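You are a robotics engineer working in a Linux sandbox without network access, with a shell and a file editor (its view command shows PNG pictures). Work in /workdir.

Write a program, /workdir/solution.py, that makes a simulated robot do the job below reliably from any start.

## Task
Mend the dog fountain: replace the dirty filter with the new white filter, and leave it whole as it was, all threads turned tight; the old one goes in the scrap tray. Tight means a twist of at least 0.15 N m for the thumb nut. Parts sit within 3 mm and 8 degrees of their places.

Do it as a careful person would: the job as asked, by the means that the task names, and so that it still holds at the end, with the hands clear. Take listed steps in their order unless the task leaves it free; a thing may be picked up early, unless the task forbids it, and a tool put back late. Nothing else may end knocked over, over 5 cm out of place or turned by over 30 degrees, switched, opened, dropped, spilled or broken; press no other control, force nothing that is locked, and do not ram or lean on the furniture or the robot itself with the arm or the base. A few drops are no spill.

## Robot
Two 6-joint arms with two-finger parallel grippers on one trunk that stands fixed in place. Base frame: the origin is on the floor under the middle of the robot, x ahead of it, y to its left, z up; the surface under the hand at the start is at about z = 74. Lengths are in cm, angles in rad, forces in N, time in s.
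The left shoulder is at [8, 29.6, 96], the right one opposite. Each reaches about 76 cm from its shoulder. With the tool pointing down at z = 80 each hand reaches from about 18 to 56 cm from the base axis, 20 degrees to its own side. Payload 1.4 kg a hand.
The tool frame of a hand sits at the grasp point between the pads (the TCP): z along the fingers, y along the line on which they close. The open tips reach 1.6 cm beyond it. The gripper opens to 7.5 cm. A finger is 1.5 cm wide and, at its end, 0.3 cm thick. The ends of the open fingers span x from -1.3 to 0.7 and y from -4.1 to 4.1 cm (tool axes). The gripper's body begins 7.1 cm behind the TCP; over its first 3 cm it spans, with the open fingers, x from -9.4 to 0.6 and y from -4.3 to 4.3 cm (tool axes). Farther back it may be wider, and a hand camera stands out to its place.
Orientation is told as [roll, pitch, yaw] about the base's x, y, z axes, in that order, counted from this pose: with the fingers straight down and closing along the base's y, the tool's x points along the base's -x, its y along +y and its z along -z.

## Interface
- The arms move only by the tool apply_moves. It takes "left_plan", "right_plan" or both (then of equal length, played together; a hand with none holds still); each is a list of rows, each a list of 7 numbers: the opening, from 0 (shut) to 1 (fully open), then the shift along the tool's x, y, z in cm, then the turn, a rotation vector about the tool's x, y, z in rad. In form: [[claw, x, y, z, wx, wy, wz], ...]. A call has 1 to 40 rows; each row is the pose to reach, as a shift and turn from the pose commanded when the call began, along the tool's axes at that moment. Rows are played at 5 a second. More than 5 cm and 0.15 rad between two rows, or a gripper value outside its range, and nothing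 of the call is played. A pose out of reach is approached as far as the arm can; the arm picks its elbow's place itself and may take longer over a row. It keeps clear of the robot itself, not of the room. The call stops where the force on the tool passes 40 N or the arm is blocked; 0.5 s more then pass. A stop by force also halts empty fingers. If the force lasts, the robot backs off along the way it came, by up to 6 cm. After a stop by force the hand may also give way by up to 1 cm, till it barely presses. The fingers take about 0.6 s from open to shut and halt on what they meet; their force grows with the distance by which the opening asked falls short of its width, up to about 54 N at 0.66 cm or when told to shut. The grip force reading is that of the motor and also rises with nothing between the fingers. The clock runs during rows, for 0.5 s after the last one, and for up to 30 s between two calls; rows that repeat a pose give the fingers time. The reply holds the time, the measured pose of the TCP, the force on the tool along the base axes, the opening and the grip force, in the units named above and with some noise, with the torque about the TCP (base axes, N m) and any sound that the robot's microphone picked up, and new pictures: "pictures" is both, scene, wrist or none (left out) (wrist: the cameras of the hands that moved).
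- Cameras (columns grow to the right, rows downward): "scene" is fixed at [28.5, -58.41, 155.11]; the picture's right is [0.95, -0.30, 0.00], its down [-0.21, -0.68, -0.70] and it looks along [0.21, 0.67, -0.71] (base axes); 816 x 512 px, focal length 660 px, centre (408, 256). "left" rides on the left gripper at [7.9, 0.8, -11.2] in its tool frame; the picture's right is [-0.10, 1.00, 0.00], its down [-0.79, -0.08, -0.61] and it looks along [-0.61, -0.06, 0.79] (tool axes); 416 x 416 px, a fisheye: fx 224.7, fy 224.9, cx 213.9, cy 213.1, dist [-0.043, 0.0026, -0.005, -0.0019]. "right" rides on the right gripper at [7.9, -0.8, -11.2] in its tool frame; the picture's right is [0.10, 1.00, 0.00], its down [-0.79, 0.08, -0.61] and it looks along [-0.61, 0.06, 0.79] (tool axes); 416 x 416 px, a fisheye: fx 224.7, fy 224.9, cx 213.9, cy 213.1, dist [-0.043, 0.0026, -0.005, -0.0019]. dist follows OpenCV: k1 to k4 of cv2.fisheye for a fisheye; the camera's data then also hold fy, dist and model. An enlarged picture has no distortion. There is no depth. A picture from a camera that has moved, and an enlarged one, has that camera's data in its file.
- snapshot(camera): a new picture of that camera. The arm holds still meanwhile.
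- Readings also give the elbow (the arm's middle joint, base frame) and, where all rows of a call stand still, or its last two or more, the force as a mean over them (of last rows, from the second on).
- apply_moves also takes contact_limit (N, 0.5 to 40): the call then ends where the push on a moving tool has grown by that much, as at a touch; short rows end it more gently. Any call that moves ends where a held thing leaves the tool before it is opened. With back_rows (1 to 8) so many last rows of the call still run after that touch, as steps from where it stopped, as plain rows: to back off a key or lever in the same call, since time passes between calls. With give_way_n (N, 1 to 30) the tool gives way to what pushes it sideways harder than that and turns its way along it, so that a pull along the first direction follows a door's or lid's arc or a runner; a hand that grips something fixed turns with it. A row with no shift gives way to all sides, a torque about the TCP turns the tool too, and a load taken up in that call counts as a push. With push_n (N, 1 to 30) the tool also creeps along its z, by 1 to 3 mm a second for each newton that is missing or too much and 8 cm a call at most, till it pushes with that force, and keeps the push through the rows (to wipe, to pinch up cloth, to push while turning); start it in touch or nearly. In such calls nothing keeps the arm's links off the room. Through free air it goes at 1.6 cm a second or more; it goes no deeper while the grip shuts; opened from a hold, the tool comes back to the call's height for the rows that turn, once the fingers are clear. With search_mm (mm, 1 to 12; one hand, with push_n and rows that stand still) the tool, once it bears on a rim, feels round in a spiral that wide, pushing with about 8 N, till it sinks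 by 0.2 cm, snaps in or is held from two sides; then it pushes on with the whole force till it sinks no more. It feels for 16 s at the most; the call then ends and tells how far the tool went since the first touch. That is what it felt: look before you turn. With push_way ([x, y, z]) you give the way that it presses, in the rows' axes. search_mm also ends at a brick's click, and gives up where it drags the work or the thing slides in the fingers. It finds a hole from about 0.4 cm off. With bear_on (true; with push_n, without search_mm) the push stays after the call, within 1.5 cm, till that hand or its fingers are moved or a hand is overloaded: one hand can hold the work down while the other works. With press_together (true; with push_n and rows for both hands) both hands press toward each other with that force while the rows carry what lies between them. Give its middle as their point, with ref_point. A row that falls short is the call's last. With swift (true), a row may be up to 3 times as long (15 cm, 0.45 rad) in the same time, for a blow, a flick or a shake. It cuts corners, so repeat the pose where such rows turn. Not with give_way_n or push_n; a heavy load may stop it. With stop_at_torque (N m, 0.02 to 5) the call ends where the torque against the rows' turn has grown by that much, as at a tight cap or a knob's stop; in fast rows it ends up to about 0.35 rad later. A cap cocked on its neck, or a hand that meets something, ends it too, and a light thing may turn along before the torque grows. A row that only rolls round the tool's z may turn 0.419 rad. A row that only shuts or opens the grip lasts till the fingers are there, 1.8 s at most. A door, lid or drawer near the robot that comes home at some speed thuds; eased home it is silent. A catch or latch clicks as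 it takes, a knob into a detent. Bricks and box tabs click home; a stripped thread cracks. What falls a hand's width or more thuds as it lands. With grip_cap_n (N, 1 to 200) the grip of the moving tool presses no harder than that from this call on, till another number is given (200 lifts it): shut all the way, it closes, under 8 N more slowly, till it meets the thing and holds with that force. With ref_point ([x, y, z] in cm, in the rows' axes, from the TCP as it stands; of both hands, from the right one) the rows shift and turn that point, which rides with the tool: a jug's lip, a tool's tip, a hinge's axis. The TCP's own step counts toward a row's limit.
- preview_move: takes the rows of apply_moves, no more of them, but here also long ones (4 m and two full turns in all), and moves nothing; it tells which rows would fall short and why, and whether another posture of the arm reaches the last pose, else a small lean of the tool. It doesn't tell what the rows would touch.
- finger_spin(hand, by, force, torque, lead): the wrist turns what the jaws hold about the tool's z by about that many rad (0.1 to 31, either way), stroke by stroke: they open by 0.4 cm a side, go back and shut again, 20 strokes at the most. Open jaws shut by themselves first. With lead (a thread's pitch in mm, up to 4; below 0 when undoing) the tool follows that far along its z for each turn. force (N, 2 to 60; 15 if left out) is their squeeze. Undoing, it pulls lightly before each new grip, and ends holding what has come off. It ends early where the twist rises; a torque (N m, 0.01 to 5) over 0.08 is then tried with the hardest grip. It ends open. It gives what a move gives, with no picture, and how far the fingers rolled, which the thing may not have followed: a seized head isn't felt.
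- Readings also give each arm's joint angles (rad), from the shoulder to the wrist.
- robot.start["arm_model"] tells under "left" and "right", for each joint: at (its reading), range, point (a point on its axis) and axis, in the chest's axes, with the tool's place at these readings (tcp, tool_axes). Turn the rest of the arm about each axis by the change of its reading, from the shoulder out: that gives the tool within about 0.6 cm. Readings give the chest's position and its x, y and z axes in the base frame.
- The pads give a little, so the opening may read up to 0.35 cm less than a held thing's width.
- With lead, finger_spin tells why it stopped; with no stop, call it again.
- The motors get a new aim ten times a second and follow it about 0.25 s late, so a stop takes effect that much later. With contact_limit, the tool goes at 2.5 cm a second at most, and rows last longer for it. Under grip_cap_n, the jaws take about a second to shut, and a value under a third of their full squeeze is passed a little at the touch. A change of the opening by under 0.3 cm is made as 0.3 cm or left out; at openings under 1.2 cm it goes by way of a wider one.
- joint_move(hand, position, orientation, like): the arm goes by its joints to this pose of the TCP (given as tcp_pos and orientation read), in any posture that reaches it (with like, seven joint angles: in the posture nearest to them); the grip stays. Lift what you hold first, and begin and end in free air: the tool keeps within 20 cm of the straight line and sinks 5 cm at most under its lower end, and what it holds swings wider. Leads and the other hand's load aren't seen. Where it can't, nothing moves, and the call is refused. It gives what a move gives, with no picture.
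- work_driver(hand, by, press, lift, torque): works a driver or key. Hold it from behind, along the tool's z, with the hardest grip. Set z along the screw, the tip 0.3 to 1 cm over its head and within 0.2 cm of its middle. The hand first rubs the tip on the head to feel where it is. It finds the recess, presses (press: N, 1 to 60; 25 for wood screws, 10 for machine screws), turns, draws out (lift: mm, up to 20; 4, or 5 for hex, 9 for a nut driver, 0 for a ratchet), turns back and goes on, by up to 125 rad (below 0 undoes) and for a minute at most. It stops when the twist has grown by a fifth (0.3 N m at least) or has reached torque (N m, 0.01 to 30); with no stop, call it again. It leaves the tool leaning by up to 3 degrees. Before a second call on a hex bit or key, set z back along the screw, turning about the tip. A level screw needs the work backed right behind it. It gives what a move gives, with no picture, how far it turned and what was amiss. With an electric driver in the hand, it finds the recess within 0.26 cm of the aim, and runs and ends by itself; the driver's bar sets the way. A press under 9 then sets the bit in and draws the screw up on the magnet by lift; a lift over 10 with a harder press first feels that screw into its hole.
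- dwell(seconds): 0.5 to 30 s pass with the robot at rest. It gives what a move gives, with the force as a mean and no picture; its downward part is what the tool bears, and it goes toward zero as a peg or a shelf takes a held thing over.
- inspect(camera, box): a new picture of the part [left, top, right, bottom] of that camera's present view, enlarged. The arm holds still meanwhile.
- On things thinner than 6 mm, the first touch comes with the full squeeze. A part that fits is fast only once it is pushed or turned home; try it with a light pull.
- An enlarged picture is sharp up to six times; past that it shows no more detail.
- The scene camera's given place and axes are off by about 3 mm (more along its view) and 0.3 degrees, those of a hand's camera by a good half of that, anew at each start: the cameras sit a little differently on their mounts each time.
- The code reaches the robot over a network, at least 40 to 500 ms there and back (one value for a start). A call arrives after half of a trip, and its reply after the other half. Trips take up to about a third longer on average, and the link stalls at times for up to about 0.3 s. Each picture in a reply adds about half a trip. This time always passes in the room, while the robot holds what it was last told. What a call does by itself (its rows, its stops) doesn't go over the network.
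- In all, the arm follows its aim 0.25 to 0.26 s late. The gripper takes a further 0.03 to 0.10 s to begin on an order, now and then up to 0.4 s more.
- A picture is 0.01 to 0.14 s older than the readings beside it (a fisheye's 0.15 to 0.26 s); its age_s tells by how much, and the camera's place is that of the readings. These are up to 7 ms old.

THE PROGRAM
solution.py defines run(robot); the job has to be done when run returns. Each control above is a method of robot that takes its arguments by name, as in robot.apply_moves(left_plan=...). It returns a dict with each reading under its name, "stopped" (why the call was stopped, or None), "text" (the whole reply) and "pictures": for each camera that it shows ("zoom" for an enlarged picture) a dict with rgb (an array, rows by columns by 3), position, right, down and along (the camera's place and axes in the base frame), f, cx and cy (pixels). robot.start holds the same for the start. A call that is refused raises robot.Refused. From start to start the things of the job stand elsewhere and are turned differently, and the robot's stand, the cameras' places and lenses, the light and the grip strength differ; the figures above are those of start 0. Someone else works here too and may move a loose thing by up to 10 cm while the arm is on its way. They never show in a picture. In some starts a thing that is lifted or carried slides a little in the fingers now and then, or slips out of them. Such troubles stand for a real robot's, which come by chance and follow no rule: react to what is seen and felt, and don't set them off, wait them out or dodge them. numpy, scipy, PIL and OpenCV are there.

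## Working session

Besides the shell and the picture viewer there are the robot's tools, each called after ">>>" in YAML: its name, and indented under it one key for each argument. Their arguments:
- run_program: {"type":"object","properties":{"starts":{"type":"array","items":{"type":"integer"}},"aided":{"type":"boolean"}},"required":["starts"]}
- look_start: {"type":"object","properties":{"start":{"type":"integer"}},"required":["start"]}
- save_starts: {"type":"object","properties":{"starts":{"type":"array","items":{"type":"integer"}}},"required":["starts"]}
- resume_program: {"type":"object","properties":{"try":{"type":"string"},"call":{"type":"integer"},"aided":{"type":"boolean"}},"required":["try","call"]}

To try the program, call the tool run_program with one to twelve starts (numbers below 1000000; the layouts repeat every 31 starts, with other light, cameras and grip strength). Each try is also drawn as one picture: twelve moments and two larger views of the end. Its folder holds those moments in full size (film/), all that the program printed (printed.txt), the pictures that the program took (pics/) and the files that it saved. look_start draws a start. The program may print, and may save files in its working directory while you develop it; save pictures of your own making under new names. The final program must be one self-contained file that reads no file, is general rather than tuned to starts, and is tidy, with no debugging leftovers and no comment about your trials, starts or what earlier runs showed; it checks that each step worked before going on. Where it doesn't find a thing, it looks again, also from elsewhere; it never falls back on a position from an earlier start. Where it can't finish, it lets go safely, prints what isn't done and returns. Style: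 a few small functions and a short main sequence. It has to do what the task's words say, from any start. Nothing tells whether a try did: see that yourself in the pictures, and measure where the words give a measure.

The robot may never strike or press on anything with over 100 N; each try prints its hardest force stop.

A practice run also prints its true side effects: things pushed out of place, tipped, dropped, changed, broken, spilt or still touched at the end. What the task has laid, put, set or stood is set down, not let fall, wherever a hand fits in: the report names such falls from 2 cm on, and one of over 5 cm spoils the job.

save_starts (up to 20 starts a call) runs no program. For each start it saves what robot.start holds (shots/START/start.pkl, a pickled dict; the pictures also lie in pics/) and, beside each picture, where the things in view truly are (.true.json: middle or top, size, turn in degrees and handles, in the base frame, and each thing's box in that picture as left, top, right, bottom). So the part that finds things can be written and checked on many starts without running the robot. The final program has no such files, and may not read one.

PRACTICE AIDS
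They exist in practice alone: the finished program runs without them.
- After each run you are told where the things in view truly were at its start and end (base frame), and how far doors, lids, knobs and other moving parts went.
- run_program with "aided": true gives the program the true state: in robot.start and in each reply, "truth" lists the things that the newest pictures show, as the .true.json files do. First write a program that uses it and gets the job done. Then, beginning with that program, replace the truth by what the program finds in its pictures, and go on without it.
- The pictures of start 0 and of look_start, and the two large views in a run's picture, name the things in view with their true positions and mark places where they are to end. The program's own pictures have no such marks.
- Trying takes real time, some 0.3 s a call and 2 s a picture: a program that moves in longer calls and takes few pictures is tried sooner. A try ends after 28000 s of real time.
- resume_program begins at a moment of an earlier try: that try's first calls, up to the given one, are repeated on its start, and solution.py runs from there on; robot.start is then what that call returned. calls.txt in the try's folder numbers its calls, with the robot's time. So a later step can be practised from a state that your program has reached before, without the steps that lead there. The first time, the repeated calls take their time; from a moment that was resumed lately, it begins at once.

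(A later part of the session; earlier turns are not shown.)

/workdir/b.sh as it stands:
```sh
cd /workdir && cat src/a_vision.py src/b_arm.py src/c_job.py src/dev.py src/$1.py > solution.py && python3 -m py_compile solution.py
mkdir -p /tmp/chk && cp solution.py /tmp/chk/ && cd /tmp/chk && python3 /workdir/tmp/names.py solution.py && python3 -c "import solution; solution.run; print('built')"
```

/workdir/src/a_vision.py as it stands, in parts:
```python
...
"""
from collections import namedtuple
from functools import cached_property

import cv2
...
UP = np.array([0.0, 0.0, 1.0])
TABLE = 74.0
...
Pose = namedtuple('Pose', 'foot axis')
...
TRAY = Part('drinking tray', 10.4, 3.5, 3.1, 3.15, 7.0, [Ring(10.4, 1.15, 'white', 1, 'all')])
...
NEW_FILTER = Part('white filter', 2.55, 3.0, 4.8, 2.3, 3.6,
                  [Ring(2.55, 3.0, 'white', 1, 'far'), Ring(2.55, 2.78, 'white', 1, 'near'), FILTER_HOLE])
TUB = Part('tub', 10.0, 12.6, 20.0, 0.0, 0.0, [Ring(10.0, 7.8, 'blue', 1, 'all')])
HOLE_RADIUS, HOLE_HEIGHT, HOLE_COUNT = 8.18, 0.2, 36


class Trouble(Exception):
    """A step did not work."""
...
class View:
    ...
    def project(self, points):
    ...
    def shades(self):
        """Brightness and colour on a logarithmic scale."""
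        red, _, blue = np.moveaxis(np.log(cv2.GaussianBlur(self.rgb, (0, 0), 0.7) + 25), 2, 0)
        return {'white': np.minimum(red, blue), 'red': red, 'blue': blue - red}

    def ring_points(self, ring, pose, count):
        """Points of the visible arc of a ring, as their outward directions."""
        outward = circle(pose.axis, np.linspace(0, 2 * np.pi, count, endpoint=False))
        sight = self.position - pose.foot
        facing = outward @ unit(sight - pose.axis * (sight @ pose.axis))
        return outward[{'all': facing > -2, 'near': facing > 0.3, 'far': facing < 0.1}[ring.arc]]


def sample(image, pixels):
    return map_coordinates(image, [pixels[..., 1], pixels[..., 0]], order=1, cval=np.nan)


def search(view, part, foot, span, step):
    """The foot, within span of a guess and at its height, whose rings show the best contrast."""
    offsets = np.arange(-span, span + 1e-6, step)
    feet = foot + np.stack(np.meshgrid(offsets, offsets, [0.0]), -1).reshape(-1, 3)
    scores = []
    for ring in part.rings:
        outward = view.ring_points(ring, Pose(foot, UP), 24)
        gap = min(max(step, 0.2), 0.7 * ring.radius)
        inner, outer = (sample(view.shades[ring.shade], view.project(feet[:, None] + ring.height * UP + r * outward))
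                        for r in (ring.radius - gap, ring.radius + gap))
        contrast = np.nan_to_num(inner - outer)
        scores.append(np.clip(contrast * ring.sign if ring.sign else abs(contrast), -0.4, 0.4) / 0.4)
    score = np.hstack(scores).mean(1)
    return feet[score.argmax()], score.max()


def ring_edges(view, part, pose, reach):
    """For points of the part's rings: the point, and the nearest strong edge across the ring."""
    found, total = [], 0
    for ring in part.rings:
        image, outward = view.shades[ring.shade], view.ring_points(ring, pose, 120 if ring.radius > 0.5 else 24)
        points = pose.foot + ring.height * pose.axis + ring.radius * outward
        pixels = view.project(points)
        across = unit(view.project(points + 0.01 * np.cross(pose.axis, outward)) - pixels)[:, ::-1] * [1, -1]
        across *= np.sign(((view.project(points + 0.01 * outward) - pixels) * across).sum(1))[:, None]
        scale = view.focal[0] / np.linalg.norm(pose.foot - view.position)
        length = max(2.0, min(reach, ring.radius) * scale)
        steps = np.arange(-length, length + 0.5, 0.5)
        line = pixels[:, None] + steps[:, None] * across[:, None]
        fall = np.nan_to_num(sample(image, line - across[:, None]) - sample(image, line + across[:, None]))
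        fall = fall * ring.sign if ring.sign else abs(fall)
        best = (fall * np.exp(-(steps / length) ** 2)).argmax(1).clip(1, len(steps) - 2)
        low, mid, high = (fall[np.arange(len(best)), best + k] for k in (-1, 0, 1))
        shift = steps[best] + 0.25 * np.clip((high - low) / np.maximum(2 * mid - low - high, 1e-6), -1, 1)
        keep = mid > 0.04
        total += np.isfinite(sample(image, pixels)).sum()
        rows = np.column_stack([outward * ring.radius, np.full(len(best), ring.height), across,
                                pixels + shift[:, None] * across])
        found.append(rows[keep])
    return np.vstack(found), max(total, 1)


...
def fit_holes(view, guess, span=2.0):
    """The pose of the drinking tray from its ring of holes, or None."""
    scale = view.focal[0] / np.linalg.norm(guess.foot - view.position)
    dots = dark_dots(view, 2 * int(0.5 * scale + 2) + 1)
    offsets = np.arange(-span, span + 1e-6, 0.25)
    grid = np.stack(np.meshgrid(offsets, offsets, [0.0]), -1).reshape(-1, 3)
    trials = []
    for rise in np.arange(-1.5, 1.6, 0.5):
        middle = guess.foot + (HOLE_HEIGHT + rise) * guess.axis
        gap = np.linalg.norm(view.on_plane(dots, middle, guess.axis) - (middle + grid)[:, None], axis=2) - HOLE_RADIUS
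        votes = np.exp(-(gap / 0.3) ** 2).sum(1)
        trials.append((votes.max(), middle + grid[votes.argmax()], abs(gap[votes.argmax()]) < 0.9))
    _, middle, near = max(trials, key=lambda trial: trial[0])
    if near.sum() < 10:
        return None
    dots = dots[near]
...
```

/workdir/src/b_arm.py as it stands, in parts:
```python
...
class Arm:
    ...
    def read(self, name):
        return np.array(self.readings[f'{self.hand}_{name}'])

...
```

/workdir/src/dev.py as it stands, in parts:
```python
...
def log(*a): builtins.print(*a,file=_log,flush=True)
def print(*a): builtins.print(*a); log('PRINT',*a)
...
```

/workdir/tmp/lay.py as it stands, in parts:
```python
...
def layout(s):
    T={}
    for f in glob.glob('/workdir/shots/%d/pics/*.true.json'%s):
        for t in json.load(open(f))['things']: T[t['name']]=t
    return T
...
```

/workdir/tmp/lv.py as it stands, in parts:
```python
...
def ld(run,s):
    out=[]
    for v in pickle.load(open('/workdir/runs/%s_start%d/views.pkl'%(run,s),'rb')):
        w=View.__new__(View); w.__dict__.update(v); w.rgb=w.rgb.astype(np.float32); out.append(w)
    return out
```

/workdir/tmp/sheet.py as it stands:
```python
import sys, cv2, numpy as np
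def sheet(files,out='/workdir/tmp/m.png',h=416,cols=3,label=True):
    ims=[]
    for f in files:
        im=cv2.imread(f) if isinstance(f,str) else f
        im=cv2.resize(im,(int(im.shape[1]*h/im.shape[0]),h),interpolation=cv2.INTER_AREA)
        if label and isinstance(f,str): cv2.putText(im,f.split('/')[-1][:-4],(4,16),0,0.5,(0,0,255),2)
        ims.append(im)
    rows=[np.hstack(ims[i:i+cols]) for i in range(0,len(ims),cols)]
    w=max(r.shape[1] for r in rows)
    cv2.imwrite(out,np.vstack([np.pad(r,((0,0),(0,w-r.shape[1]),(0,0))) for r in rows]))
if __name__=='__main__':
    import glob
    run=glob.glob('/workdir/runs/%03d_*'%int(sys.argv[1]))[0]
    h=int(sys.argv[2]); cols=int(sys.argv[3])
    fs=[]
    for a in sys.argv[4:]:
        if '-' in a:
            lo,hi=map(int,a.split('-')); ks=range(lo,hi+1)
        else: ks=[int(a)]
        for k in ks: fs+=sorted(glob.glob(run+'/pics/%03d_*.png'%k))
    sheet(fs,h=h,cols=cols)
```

View /workdir/tmp/m.png

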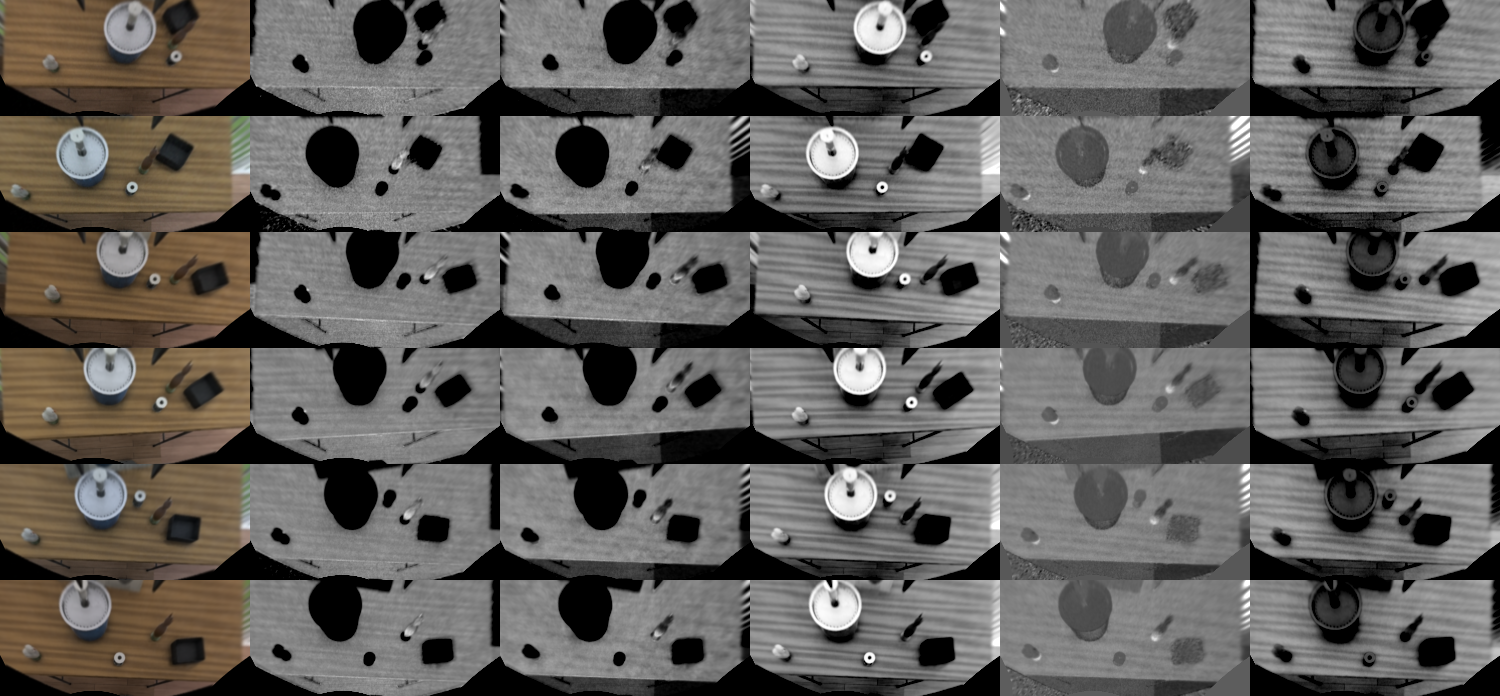

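```bash
cd /workdir; python3 - <<'E'
s=open('src/a_vision.py').read()
a=s.index("def search(view"); b=s.index("def ring_edges")
s=s[:a]+'''def around(point, span, step):
    """A level grid of points about a point."""
    offsets = np.arange(-span, span + 1e-6, step)
    return point + np.stack(np.meshgrid(offsets, offsets, [0.0]), -1).reshape(-1, 3)


def search(view, part, feet, gap):
    """Of many feet, the one where the weakest of the part's rings shows best, with its score up to 1."""
    scores = []
    for ring in part.rings:
        outward = view.ring_points(ring, Pose(feet.mean(0), UP), 24)
        half = min(gap, 0.7 * ring.radius)
        inner, outer = (sample(view.shades[ring.shade], view.project(feet[:, None] + ring.height * UP + r * outward))
                        for r in (ring.radius - half, ring.radius + half))
        contrast = np.nan_to_num(inner - outer)
        scores.append(np.clip(contrast * ring.sign if ring.sign else abs(contrast), -0.3, 0.3).mean(1) / 0.3)
    score = (np.min(scores, 0) + np.mean(scores, 0)) / 2
    return feet[score.argmax()], score.max()


'''+s[b:]
s=s.replace('''    offsets = np.arange(-span, span + 1e-6, 0.25)
    grid = np.stack(np.meshgrid(offsets, offsets, [0.0]), -1).reshape(-1, 3)
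    trials = []
''','''    grid, trials = around(np.zeros(3), span, 0.25), []
''')
s+='''

CELL = 0.5
GRID = np.stack(np.meshgrid(np.arange(16, 76, CELL), np.arange(-50, 80, CELL), [TABLE], indexing='ij'), -1)[:, :, 0]


def from_above(view, height=0.0):
    """A view laid out on the table's grid: how far it differs from the table in two hues and in brightness."""
    pixels = view.project(GRID + height * UP).astype(np.float32)
    rgb = cv2.remap(cv2.GaussianBlur(view.rgb, (0, 0), 1.0), pixels[..., 0], pixels[..., 1], cv2.INTER_LINEAR)
    red, green, blue = np.moveaxis(np.log(rgb + 6), 2, 0)
    colour = np.dstack([red - green, green - blue, green])
    wood = (red - blue > 0.3) & (GRID[..., 0] > 30) & (pixels[..., 1] < FINGER_ROW)
    return colour - (np.median(colour[wood], axis=0) if wood.any() else 9.0), pixels


def depth_in(mask):
    """How far each cell of a mask lies from its border."""
    return CELL * cv2.distanceTransform(np.pad(mask, 1).astype(np.uint8), cv2.DIST_L2, 5)[1:-1, 1:-1]


def largest(mask):
    count, labels, stats, _ = cv2.connectedComponentsWithStats(mask.astype(np.uint8))
    return labels == 1 + stats[1:, cv2.CC_STAT_AREA].argmax() if count > 1 else mask


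class Ground:
    """A map of the table top and of what stands on it."""

    SLACK = 1.5

    def __init__(self, views):
        self.views, rooms = views, []
        for view in views:
            colour = from_above(view)[0]
            other = (abs(colour[..., 0]) > 0.06) | (abs(colour[..., 1]) > 0.085) | (colour[..., 2] < -0.7)
            rooms.append(depth_in(cv2.medianBlur(other.astype(np.uint8), 3) == 0))
        bare = largest(np.max(rooms, axis=0) > self.SLACK)
        if not bare.any():
            raise Trouble('the table is not to be seen')
        hull = cv2.convexHull(cv2.findNonZero(bare.astype(np.uint8)))
        table = cv2.fillConvexPoly(np.zeros(bare.shape, np.uint8), hull, 1) > 0
        self.edge = depth_in(table) + self.SLACK * table
        self.taken = ~bare & (self.edge > 2 + self.SLACK)

    def changed(self, point, radius, taken):
        """The map with a round patch taken or set free."""
        other = copy(self)
        other.taken = np.where(np.linalg.norm(GRID[..., :2] - point[:2], axis=-1) < radius - self.SLACK * (2 * taken - 1), taken, self.taken)
        return other

    def room(self, points):
        """How far points lie from the nearest thing."""
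        distances = CELL * cv2.distanceTransform((~self.taken).astype(np.uint8), cv2.DIST_L2, 5)
        cells = np.moveaxis((points - GRID[0, 0])[..., :2] / CELL, -1, 0)
        return map_coordinates(distances, cells, order=1, mode='nearest') + self.SLACK

    def headroom(self, points, yaw):
        """The room to spare for the body and the camera of a hand that reaches down to points."""
        ahead = np.stack([np.cos(yaw), np.sin(yaw), 0 * yaw], -1)
        return np.min([self.room(points + step * ahead) for step in (1.5, -5, -10, -14)], axis=0) - 4.5


def find_scrap_tray(view, within):
    """The middle of the dark tray among some cells of the grid, or None."""
    colour, pixels = from_above(view, 1.6)
    dark = (colour[..., 2] < -0.75) & (colour[..., 1] < -0.1) & (colour[..., :2].sum(-1) > -0.9)
    dark &= (abs(pixels - 208) < 200).all(-1) & (np.linalg.norm(pixels - 208, axis=-1) < 225)
    dark = cv2.morphologyEx(dark.astype(np.uint8), cv2.MORPH_CLOSE, np.ones((3, 3))) > 0
    cores = depth_in(dark) > 3.0
    count, labels = cv2.connectedComponents(cores.astype(np.uint8))
    for label in range(1, count):
        cells = labels == label
        _, sides, _ = cv2.minAreaRect(GRID[cells][:, :2].astype(np.float32))
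        if within[cells].all() and 3 < min(sides) and max(sides) < 13:
            return GRID[cells].mean(0)
    return None
'''
s=s.replace("from collections import namedtuple\n","from collections import namedtuple\nfrom copy import copy\n")
s=s.replace("HOLE_RADIUS, HOLE_HEIGHT, HOLE_COUNT = 8.18, 0.2, 36\n","HOLE_RADIUS, HOLE_HEIGHT, HOLE_COUNT = 8.18, 0.2, 36\nFINGER_ROW = 200\n")
open('src/a_vision.py','w').write(s)
E
cd tmp; cat > q.py <<'E'
from lv import *
from lay import layout
import time
rows=[]
for s in (1,5,7,14,17,21,22,27,29):
    A=ld('023',s); V=A[-3:]; T=layout(s); t0=time.time()
    g=Ground(V)
    tub=np.array(T['fountain tub']['centre']); new=np.array(T['white filter']['centre']); sc=np.array(T['scrap']['top'])
    f,q=search(A[0],TRAY,GRID[28:100:2,::2].reshape(-1,3)+7*UP,1.5)
    out='%d tub %s %.2f |'%(s,(f-tub)[:2].round(1),q)
    for v in V:
        f,q=search(v,NEW_FILTER,GRID[g.edge>2],0.5)
        feet=GRID[(g.edge>2)&(np.linalg.norm(GRID[...,:2]-f[:2],axis=-1)>4)]
        f2,q2=search(v,NEW_FILTER,feet,0.5)
        out+=' %s %.2f/%.2f'%((f-new)[:2].round(1),q,q2)
    out+=' | scrap'
    for v in V:
        p=find_scrap_tray(v,g.edge>3); out+=' %s'%(None if p is None else (p-sc)[:2].round(1))
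    print(out,'%.1fs'%(time.time()-t0))
    im=np.dstack([g.taken*255,np.clip(g.edge*15,0,120),np.clip(g.room(GRID)*8,0,255)*(g.edge>0)]).astype(np.uint8)
    rows.append(cv2.resize(im[::-1,::-1],None,fx=2,fy=2,interpolation=0))
cv2.imwrite('m.png',np.vstack([np.hstack(rows[i:i+3]) for i in (0,3,6)]))
E
python3 q.py
```

```text
1 tub [-0.5 -0.8] 1.00 | [-1.   2.8] 0.76/0.53 [0.  0.3] 1.00/0.38 [ 0.5 -1.2] 1.00/0.36 | scrap None [ 1.8 -0.1] None 1.4s
5 tub [3.2 0.1] 0.98 | [0.5 1.4] 1.00/0.38 [ 0.5 -0.6] 1.00/0.51 [-0.5 -1.6] 1.00/0.43 | scrap [0.6 0.1] [ 2.8 -2.7] None 1.4s
7 tub [ 0.6 -1.9] 0.94 | [-2.2  1. ] 1.00/0.44 [-0.7 -1. ] 1.00/0.50 [ 0.3 -1.5] 1.00/0.33 | scrap None None None 1.3s
14 tub [ 1.1 -0.7] 1.00 | [1.6 1.8] 1.00/0.47 [1.1 0.3] 1.00/0.48 [ 0.1 -0.7] 1.00/0.41 | scrap None None None 1.4s
17 tub [-0.4 -0.4] 1.00 | [2.9 1.7] 1.00/0.41 [1.9 0.7] 1.00/0.48 [ 0.4 -0.3] 1.00/0.47 | scrap None None None 1.3s
21 tub [ 1.9 -0.4] 1.00 | [-3.1 72.6] 0.47/0.42 [-1.1  0.1] 1.00/0.52 [-0.6 -1.4] 1.00/0.42 | scrap None [-0.4 -2.2] [ 2.  -3.8] 1.4s
22 tub [ 2.7 -0.3] 0.95 | [-1.4  0.3] 0.77/0.45 [-0.4 -1.2] 1.00/0.41 [ 0.1 -2.2] 1.00/0.39 | scrap None None None 1.4s
27 tub [-4.2  2.9] 0.80 | [-2.5 -1.6] 0.96/0.57 [-0.5 -0.1] 1.00/0.41 [ 2.5 -0.1] 1.00/0.56 | scrap None [ 0.2 -2.9] None 1.5s
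29 tub [ 4.5 -2. ] 0.70 | [-1.2  1.7] 1.00/0.40 [-0.2 -0.8] 1.00/0.44 [-0.2 -2.3] 1.00/0.38 | scrap None None None 1.4s
```

View /workdir/tmp/m.png

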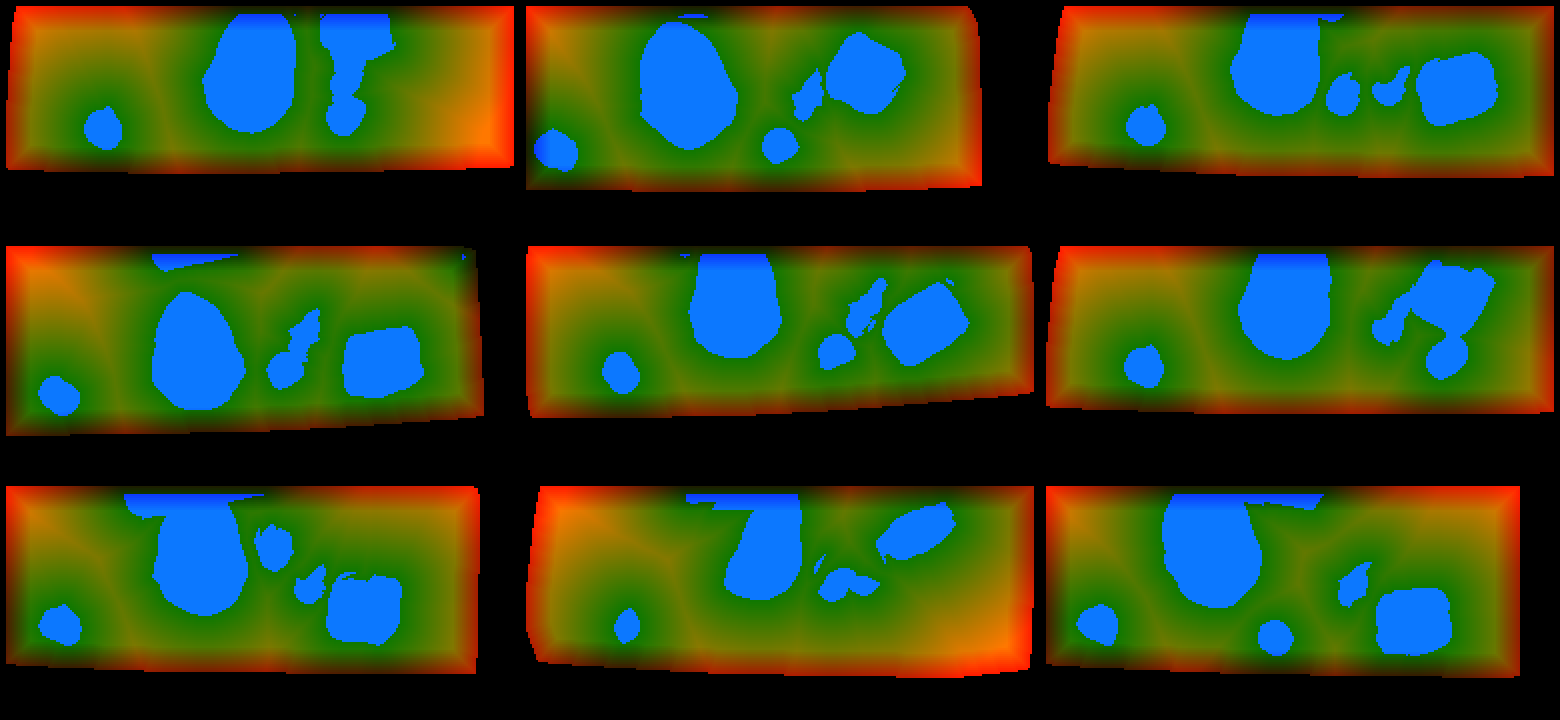

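```bash
cd /workdir && cat b.sh && cat src/a_vision.py
```

```text
cd /workdir && cat src/a_vision.py src/b_arm.py src/c_job.py src/dev.py src/$1.py > solution.py && python3 -m py_compile solution.py
mkdir -p /tmp/chk && cp solution.py /tmp/chk/ && cd /tmp/chk && python3 /workdir/tmp/names.py solution.py && python3 -c "import solution; solution.run; print('built')"
"""Changes the filter of the dog fountain.

Every part of the fountain is round, so a part is modelled as a few rings about one axis and
is found by fitting those rings to the edges in a picture. The left hand does the work, leaning
outward for reach; the right hand holds the fountain down and serves the scrap tray.
Lengths are in cm, angles in rad, forces in N.
"""
from collections import namedtuple
from copy import copy
from functools import cached_property

import cv2
import numpy as np
from scipy.ndimage import map_coordinates
from scipy.optimize import least_squares
from scipy.spatial.transform import Rotation

UP = np.array([0.0, 0.0, 1.0])
TABLE = 74.0

# A ring's height counts from the part's foot. Its sign is +1 where the inside is the brighter side
# in the given shade, -1 where it is the darker one, 0 for either; arc is the half that is seen.
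Ring = namedtuple('Ring', 'radius height shade sign arc')
Part = namedtuple('Part', 'name radius height width grip_height seat rings')
Pose = namedtuple('Pose', 'foot axis')

FILTER_HOLE = Ring(0.98, 3.0, 'red', -1, 'all')
SPOUT = Part('spout', 2.3, 3.05, 4.4, 3.0, 10.55,
             [Ring(2.27, 2.95, 'white', 0, 'far'), Ring(2.3, 2.78, 'white', 0, 'near'),
              Ring(0.23, 2.8, 'white', -1, 'all')])
TRAY = Part('drinking tray', 10.4, 3.5, 3.1, 3.15, 7.0, [Ring(10.4, 1.15, 'white', 1, 'all')])
NUT = Part('thumb nut', 1.75, 1.35, 3.3, 1.4, 6.6,
           [Ring(1.7, 1.2, 'blue', 0, 'far'), Ring(1.75, 0.0, 'blue', 0, 'near'), Ring(0.77, 1.35, 'red', -1, 'all')])
OLD_FILTER = Part('dirty filter', 2.55, 3.0, 4.8, 2.3, 3.6,
                  [Ring(2.55, 2.78, 'red', 1, 'near'), Ring(2.55, 0.2, 'red', -1, 'near'), FILTER_HOLE])
NEW_FILTER = Part('white filter', 2.55, 3.0, 4.8, 2.3, 3.6,
                  [Ring(2.55, 3.0, 'white', 1, 'far'), Ring(2.55, 2.78, 'white', 1, 'near'), FILTER_HOLE])
TUB = Part('tub', 10.0, 12.6, 20.0, 0.0, 0.0, [Ring(10.0, 7.8, 'blue', 1, 'all')])
HOLE_RADIUS, HOLE_HEIGHT, HOLE_COUNT = 8.18, 0.2, 36
FINGER_ROW = 200


class Trouble(Exception):
    """A step did not work."""


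def unit(v):
    return v / np.linalg.norm(v, axis=-1, keepdims=True)


def turn(rotvec):
    return Rotation.from_rotvec(rotvec).as_matrix()


def circle(axis, angles):
    """Unit vectors round an axis."""
    first = unit(np.cross([0.0, 1.0, 0.0], axis))
    return np.cos(angles)[:, None] * first + np.sin(angles)[:, None] * np.cross(axis, first)


def leaning(slope):
    return unit(np.array([slope[0], slope[1], 1.0]))


class View:
    """A picture with the place and the axes of its camera."""

    def __init__(self, picture, position=None, axes=None):
        self.rgb = picture['rgb'].astype(np.float32)
        self.position = np.array(picture['position'] if position is None else position, float)
        self.axes = np.array([picture[k] for k in ('right', 'down', 'along')] if axes is None else axes, float)
        self.focal = np.array([picture['f'], picture.get('fy', picture['f'])])
        self.centre = np.array([picture['cx'], picture['cy']]) - 0.5
        self.dist = picture.get('dist')

    def bend(self, angle):
        return 1 + sum(k * angle ** (2 * i + 2) for i, k in enumerate(self.dist))

    def project(self, points):
        c = (points - self.position) @ self.axes.T
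        if self.dist is None:
            scale = 1 / np.maximum(c[..., 2], 1e-3)
        else:
            off = np.hypot(c[..., 0], c[..., 1]) + 1e-9
            angle = np.minimum(np.arctan2(off, c[..., 2]), 1.4)
            scale = angle * self.bend(angle) / off
        return c[..., :2] * scale[..., None] * self.focal + self.centre

    def rays(self, pixels):
        xy = (pixels - self.centre) / self.focal
        off = np.linalg.norm(xy, axis=-1, keepdims=True) + 1e-9
        angle = np.arctan(off)
        for _ in range(0 if self.dist is None else 8):
            angle = off / self.bend(angle)
        return np.concatenate([xy / off * np.sin(angle), np.cos(angle)], -1) @ self.axes

    def on_plane(self, pixels, point, normal=UP):
        rays = self.rays(pixels)
        return self.position + rays * ((point - self.position) @ normal / np.minimum(rays @ normal, -1e-3))[..., None]

    @cached_property
    def shades(self):
        """Brightness and colour on a logarithmic scale."""
        red, _, blue = np.moveaxis(np.log(cv2.GaussianBlur(self.rgb, (0, 0), 0.7) + 25), 2, 0)
        return {'white': np.minimum(red, blue), 'red': red, 'blue': blue - red}

    def ring_points(self, ring, pose, count):
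        """Points of the visible arc of a ring, as their outward directions."""
        outward = circle(pose.axis, np.linspace(0, 2 * np.pi, count, endpoint=False))
        sight = self.position - pose.foot
        facing = outward @ unit(sight - pose.axis * (sight @ pose.axis))
        return outward[{'all': facing > -2, 'near': facing > 0.3, 'far': facing < 0.1}[ring.arc]]


def sample(image, pixels):
    return map_coordinates(image, [pixels[..., 1], pixels[..., 0]], order=1, cval=np.nan)


def around(point, span, step):
    """A level grid of points about a point."""
    offsets = np.arange(-span, span + 1e-6, step)
    return point + np.stack(np.meshgrid(offsets, offsets, [0.0]), -1).reshape(-1, 3)


def search(view, part, feet, gap):
    """Of many feet, the one where the weakest of the part's rings shows best, with its score up to 1."""
    scores = []
    for ring in part.rings:
        outward = view.ring_points(ring, Pose(feet.mean(0), UP), 24)
        half = min(gap, 0.7 * ring.radius)
        inner, outer = (sample(view.shades[ring.shade], view.project(feet[:, None] + ring.height * UP + r * outward))
                        for r in (ring.radius - half, ring.radius + half))
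        contrast = np.nan_to_num(inner - outer)
        scores.append(np.clip(contrast * ring.sign if ring.sign else abs(contrast), -0.3, 0.3).mean(1) / 0.3)
    score = (np.min(scores, 0) + np.mean(scores, 0)) / 2
    return feet[score.argmax()], score.max()


def ring_edges(view, part, pose, reach):
    """For points of the part's rings: the point, and the nearest strong edge across the ring."""
    found, total = [], 0
    for ring in part.rings:
        image, outward = view.shades[ring.shade], view.ring_points(ring, pose, 120 if ring.radius > 0.5 else 24)
        points = pose.foot + ring.height * pose.axis + ring.radius * outward
        pixels = view.project(points)
        across = unit(view.project(points + 0.01 * np.cross(pose.axis, outward)) - pixels)[:, ::-1] * [1, -1]
        across *= np.sign(((view.project(points + 0.01 * outward) - pixels) * across).sum(1))[:, None]
        scale = view.focal[0] / np.linalg.norm(pose.foot - view.position)
        length = max(2.0, min(reach, ring.radius) * scale)
        steps = np.arange(-length, length + 0.5, 0.5)
        line = pixels[:, None] + steps[:, None] * across[:, None]
        fall = np.nan_to_num(sample(image, line - across[:, None]) - sample(image, line + across[:, None]))
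        fall = fall * ring.sign if ring.sign else abs(fall)
        best = (fall * np.exp(-(steps / length) ** 2)).argmax(1).clip(1, len(steps) - 2)
        low, mid, high = (fall[np.arange(len(best)), best + k] for k in (-1, 0, 1))
        shift = steps[best] + 0.25 * np.clip((high - low) / np.maximum(2 * mid - low - high, 1e-6), -1, 1)
        keep = mid > 0.04
        total += np.isfinite(sample(image, pixels)).sum()
        rows = np.column_stack([outward * ring.radius, np.full(len(best), ring.height), across,
                                pixels + shift[:, None] * across])
        found.append(rows[keep])
    return np.vstack(found), max(total, 1)


def fit_rings(view, part, guess, reach=0.5, tilt=1e-3, rise=0.3):
    """Refines a pose by the edges of its rings; gives it with the share of the rings that fit."""
    pose, start = guess, np.r_[guess.foot, guess.axis[:2] / guess.axis[2]]
    x, scale = start, view.focal[0] / np.linalg.norm(guess.foot - view.position)
    for length in (reach, 0.6 * reach, 0.2, 0.12, 0.08):
        edges, total = ring_edges(view, part, pose, length)
        if len(edges) < 12:
            return guess, 0.0
        former, soft = pose.axis, max(0.6, 0.25 * length * scale)

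        def misfit(x):
            axis = leaning(x[3:])
            points = x[:3] + edges[:, :3] @ turn(np.cross(former, axis)).T + edges[:, 3:4] * axis
            error = ((view.project(points) - edges[:, 6:8]) * edges[:, 4:6]).sum(1) / soft
            error = np.sign(error) * np.sqrt(np.log1p(error ** 2))
            return np.r_[error, (x - start) / [0.5, 0.5, rise, tilt, tilt]]

        result = least_squares(misfit, x, x_scale=[1, 1, 1, 0.1, 0.1], max_nfev=25)
        x = result.x
        pose = Pose(x[:3], leaning(x[3:]))
    return pose, (abs(result.fun[:-5]) < 1.1).sum() / total


def dark_dots(view, size):
    """The middles of the small dark spots on a bright ground."""
    grey = view.rgb.mean(2)
    kernel = cv2.getStructuringElement(cv2.MORPH_ELLIPSE, (size, size))
    ground = cv2.morphologyEx(grey, cv2.MORPH_CLOSE, kernel)
    depth = (ground - grey) / (ground + 20)
    _, labels, stats, _ = cv2.connectedComponentsWithStats((depth > 0.22).astype(np.uint8))
    dots = []
    for label, (x, y, w, h, area) in enumerate(stats[1:], 1):
        if area >= max(2, 0.5 * w * h) and max(w, h) < min(size, 3 * min(w, h) + 2):
            rows, cols = np.nonzero(labels[y:y + h, x:x + w] == label)
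            weight = depth[rows + y, cols + x] - 0.2
            dots.append([x + cols @ weight / weight.sum(), y + rows @ weight / weight.sum()])
    return np.array(dots).reshape(-1, 2)


def fit_holes(view, guess, span=2.0):
    """The pose of the drinking tray from its ring of holes, or None."""
    scale = view.focal[0] / np.linalg.norm(guess.foot - view.position)
    dots = dark_dots(view, 2 * int(0.5 * scale + 2) + 1)
    grid, trials = around(np.zeros(3), span, 0.25), []
    for rise in np.arange(-1.5, 1.6, 0.5):
        middle = guess.foot + (HOLE_HEIGHT + rise) * guess.axis
        gap = np.linalg.norm(view.on_plane(dots, middle, guess.axis) - (middle + grid)[:, None], axis=2) - HOLE_RADIUS
        votes = np.exp(-(gap / 0.3) ** 2).sum(1)
        trials.append((votes.max(), middle + grid[votes.argmax()], abs(gap[votes.argmax()]) < 0.9))
    _, middle, near = max(trials, key=lambda trial: trial[0])
    if near.sum() < 10:
        return None
    dots = dots[near]

    def spokes(x):
        return view.on_plane(dots, x[:3], leaning(x[3:5])) - x[:3]

    def holes(x):
        angles = x[5] + np.arange(HOLE_COUNT) * 2 * np.pi / HOLE_COUNT
        return view.project(x[:3] + HOLE_RADIUS * circle(leaning(x[3:5]), angles))

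    start = np.r_[middle, guess.axis[:2] / guess.axis[2]]
    x = least_squares(lambda x: np.r_[np.linalg.norm(spokes(x), axis=1) - HOLE_RADIUS, 0.3 * (x - start)[3:]],
                      start, loss='cauchy', f_scale=0.1).x
    east, north = circle(leaning(x[3:]), np.array([0, np.pi / 2])) @ spokes(x).T
    x = np.r_[x, np.angle(np.exp(1j * HOLE_COUNT * np.arctan2(north, east)).sum()) / HOLE_COUNT]
    for soft in (2.0, 1.0, 0.4):
        match = np.linalg.norm(dots[:, None] - holes(x), axis=2).argmin(1)
        x = least_squares(lambda x: (holes(x)[match] - dots).ravel(), x, loss='cauchy', f_scale=soft).x
    good = (np.linalg.norm(holes(x)[match] - dots, axis=1) < 0.8).sum()
    if good < max(10, 0.6 * len(dots)):
        return None
    axis = leaning(x[3:5])
    return Pose(x[:3] - HOLE_HEIGHT * axis, axis)


def fingertip(red, pixel, zoom=6, half=16):
    """The pixel of a dark fingertip that points up in the picture, near a guess, or None."""
    warp = np.array([[zoom, 0, zoom * (half - pixel[0])], [0, zoom, zoom * (half - pixel[1])]])
    patch = cv2.warpAffine(red, warp, (2 * half * zoom, 2 * half * zoom), flags=cv2.INTER_CUBIC)
    dark, light = np.percentile(patch[-4 * zoom:], 10), np.median(patch[:8 * zoom])
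    _, labels, stats, _ = cv2.connectedComponentsWithStats((patch < (dark + light) / 2).astype(np.uint8))
    if light < 1.6 * dark + 10 or len(stats) < 2:
        return None
    finger = 1 + stats[1:, cv2.CC_STAT_AREA].argmax()
    top = stats[finger, cv2.CC_STAT_TOP]
    cols = np.nonzero(labels[top:top + 3 * zoom] == finger)[1]
    if top < 4 * zoom or np.ptp(cols) > 7 * zoom:
        return None
    return pixel + np.array([cols.mean(), top]) / zoom - half



CELL = 0.5
GRID = np.stack(np.meshgrid(np.arange(16, 76, CELL), np.arange(-50, 80, CELL), [TABLE], indexing='ij'), -1)[:, :, 0]


def from_above(view, height=0.0):
    """A view laid out on the table's grid: how far it differs from the table in two hues and in brightness."""
    pixels = view.project(GRID + height * UP).astype(np.float32)
    rgb = cv2.remap(cv2.GaussianBlur(view.rgb, (0, 0), 1.0), pixels[..., 0], pixels[..., 1], cv2.INTER_LINEAR)
    red, green, blue = np.moveaxis(np.log(rgb + 6), 2, 0)
    colour = np.dstack([red - green, green - blue, green])
    wood = (red - blue > 0.3) & (GRID[..., 0] > 30) & (pixels[..., 1] < FINGER_ROW)
    return colour - (np.median(colour[wood], axis=0) if wood.any() else 9.0), pixels


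def depth_in(mask):
    """How far each cell of a mask lies from its border."""
    return CELL * cv2.distanceTransform(np.pad(mask, 1).astype(np.uint8), cv2.DIST_L2, 5)[1:-1, 1:-1]


def largest(mask):
    count, labels, stats, _ = cv2.connectedComponentsWithStats(mask.astype(np.uint8))
    return labels == 1 + stats[1:, cv2.CC_STAT_AREA].argmax() if count > 1 else mask


class Ground:
    """A map of the table top and of what stands on it."""

    SLACK = 1.5

    def __init__(self, views):
        self.views, rooms = views, []
        for view in views:
            colour = from_above(view)[0]
            other = (abs(colour[..., 0]) > 0.06) | (abs(colour[..., 1]) > 0.085) | (colour[..., 2] < -0.7)
            rooms.append(depth_in(cv2.medianBlur(other.astype(np.uint8), 3) == 0))
        bare = largest(np.max(rooms, axis=0) > self.SLACK)
        if not bare.any():
            raise Trouble('the table is not to be seen')
        hull = cv2.convexHull(cv2.findNonZero(bare.astype(np.uint8)))
        table = cv2.fillConvexPoly(np.zeros(bare.shape, np.uint8), hull, 1) > 0
        self.edge = depth_in(table) + self.SLACK * table
        self.taken = ~bare & (self.edge > 2 + self.SLACK)

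    def changed(self, point, radius, taken):
        """The map with a round patch taken or set free."""
        other = copy(self)
        other.taken = np.where(np.linalg.norm(GRID[..., :2] - point[:2], axis=-1) < radius - self.SLACK * (2 * taken - 1), taken, self.taken)
        return other

    def room(self, points):
        """How far points lie from the nearest thing."""
        distances = CELL * cv2.distanceTransform((~self.taken).astype(np.uint8), cv2.DIST_L2, 5)
        cells = np.moveaxis((points - GRID[0, 0])[..., :2] / CELL, -1, 0)
        return map_coordinates(distances, cells, order=1, mode='nearest') + self.SLACK

    def headroom(self, points, yaw):
        """The room to spare for the body and the camera of a hand that reaches down to points."""
        ahead = np.stack([np.cos(yaw), np.sin(yaw), 0 * yaw], -1)
        return np.min([self.room(points + step * ahead) for step in (1.5, -5, -10, -14)], axis=0) - 4.5


def find_scrap_tray(view, within):
    """The middle of the dark tray among some cells of the grid, or None."""
    colour, pixels = from_above(view, 1.6)
    dark = (colour[..., 2] < -0.75) & (colour[..., 1] < -0.1) & (colour[..., :2].sum(-1) > -0.9)
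    dark &= (abs(pixels - 208) < 200).all(-1) & (np.linalg.norm(pixels - 208, axis=-1) < 225)
    dark = cv2.morphologyEx(dark.astype(np.uint8), cv2.MORPH_CLOSE, np.ones((3, 3))) > 0
    cores = depth_in(dark) > 3.0
    count, labels = cv2.connectedComponents(cores.astype(np.uint8))
    for label in range(1, count):
        cells = labels == label
        _, sides, _ = cv2.minAreaRect(GRID[cells][:, :2].astype(np.float32))
        if within[cells].all() and 3 < min(sides) and max(sides) < 13:
            return GRID[cells].mean(0)
    return None
```

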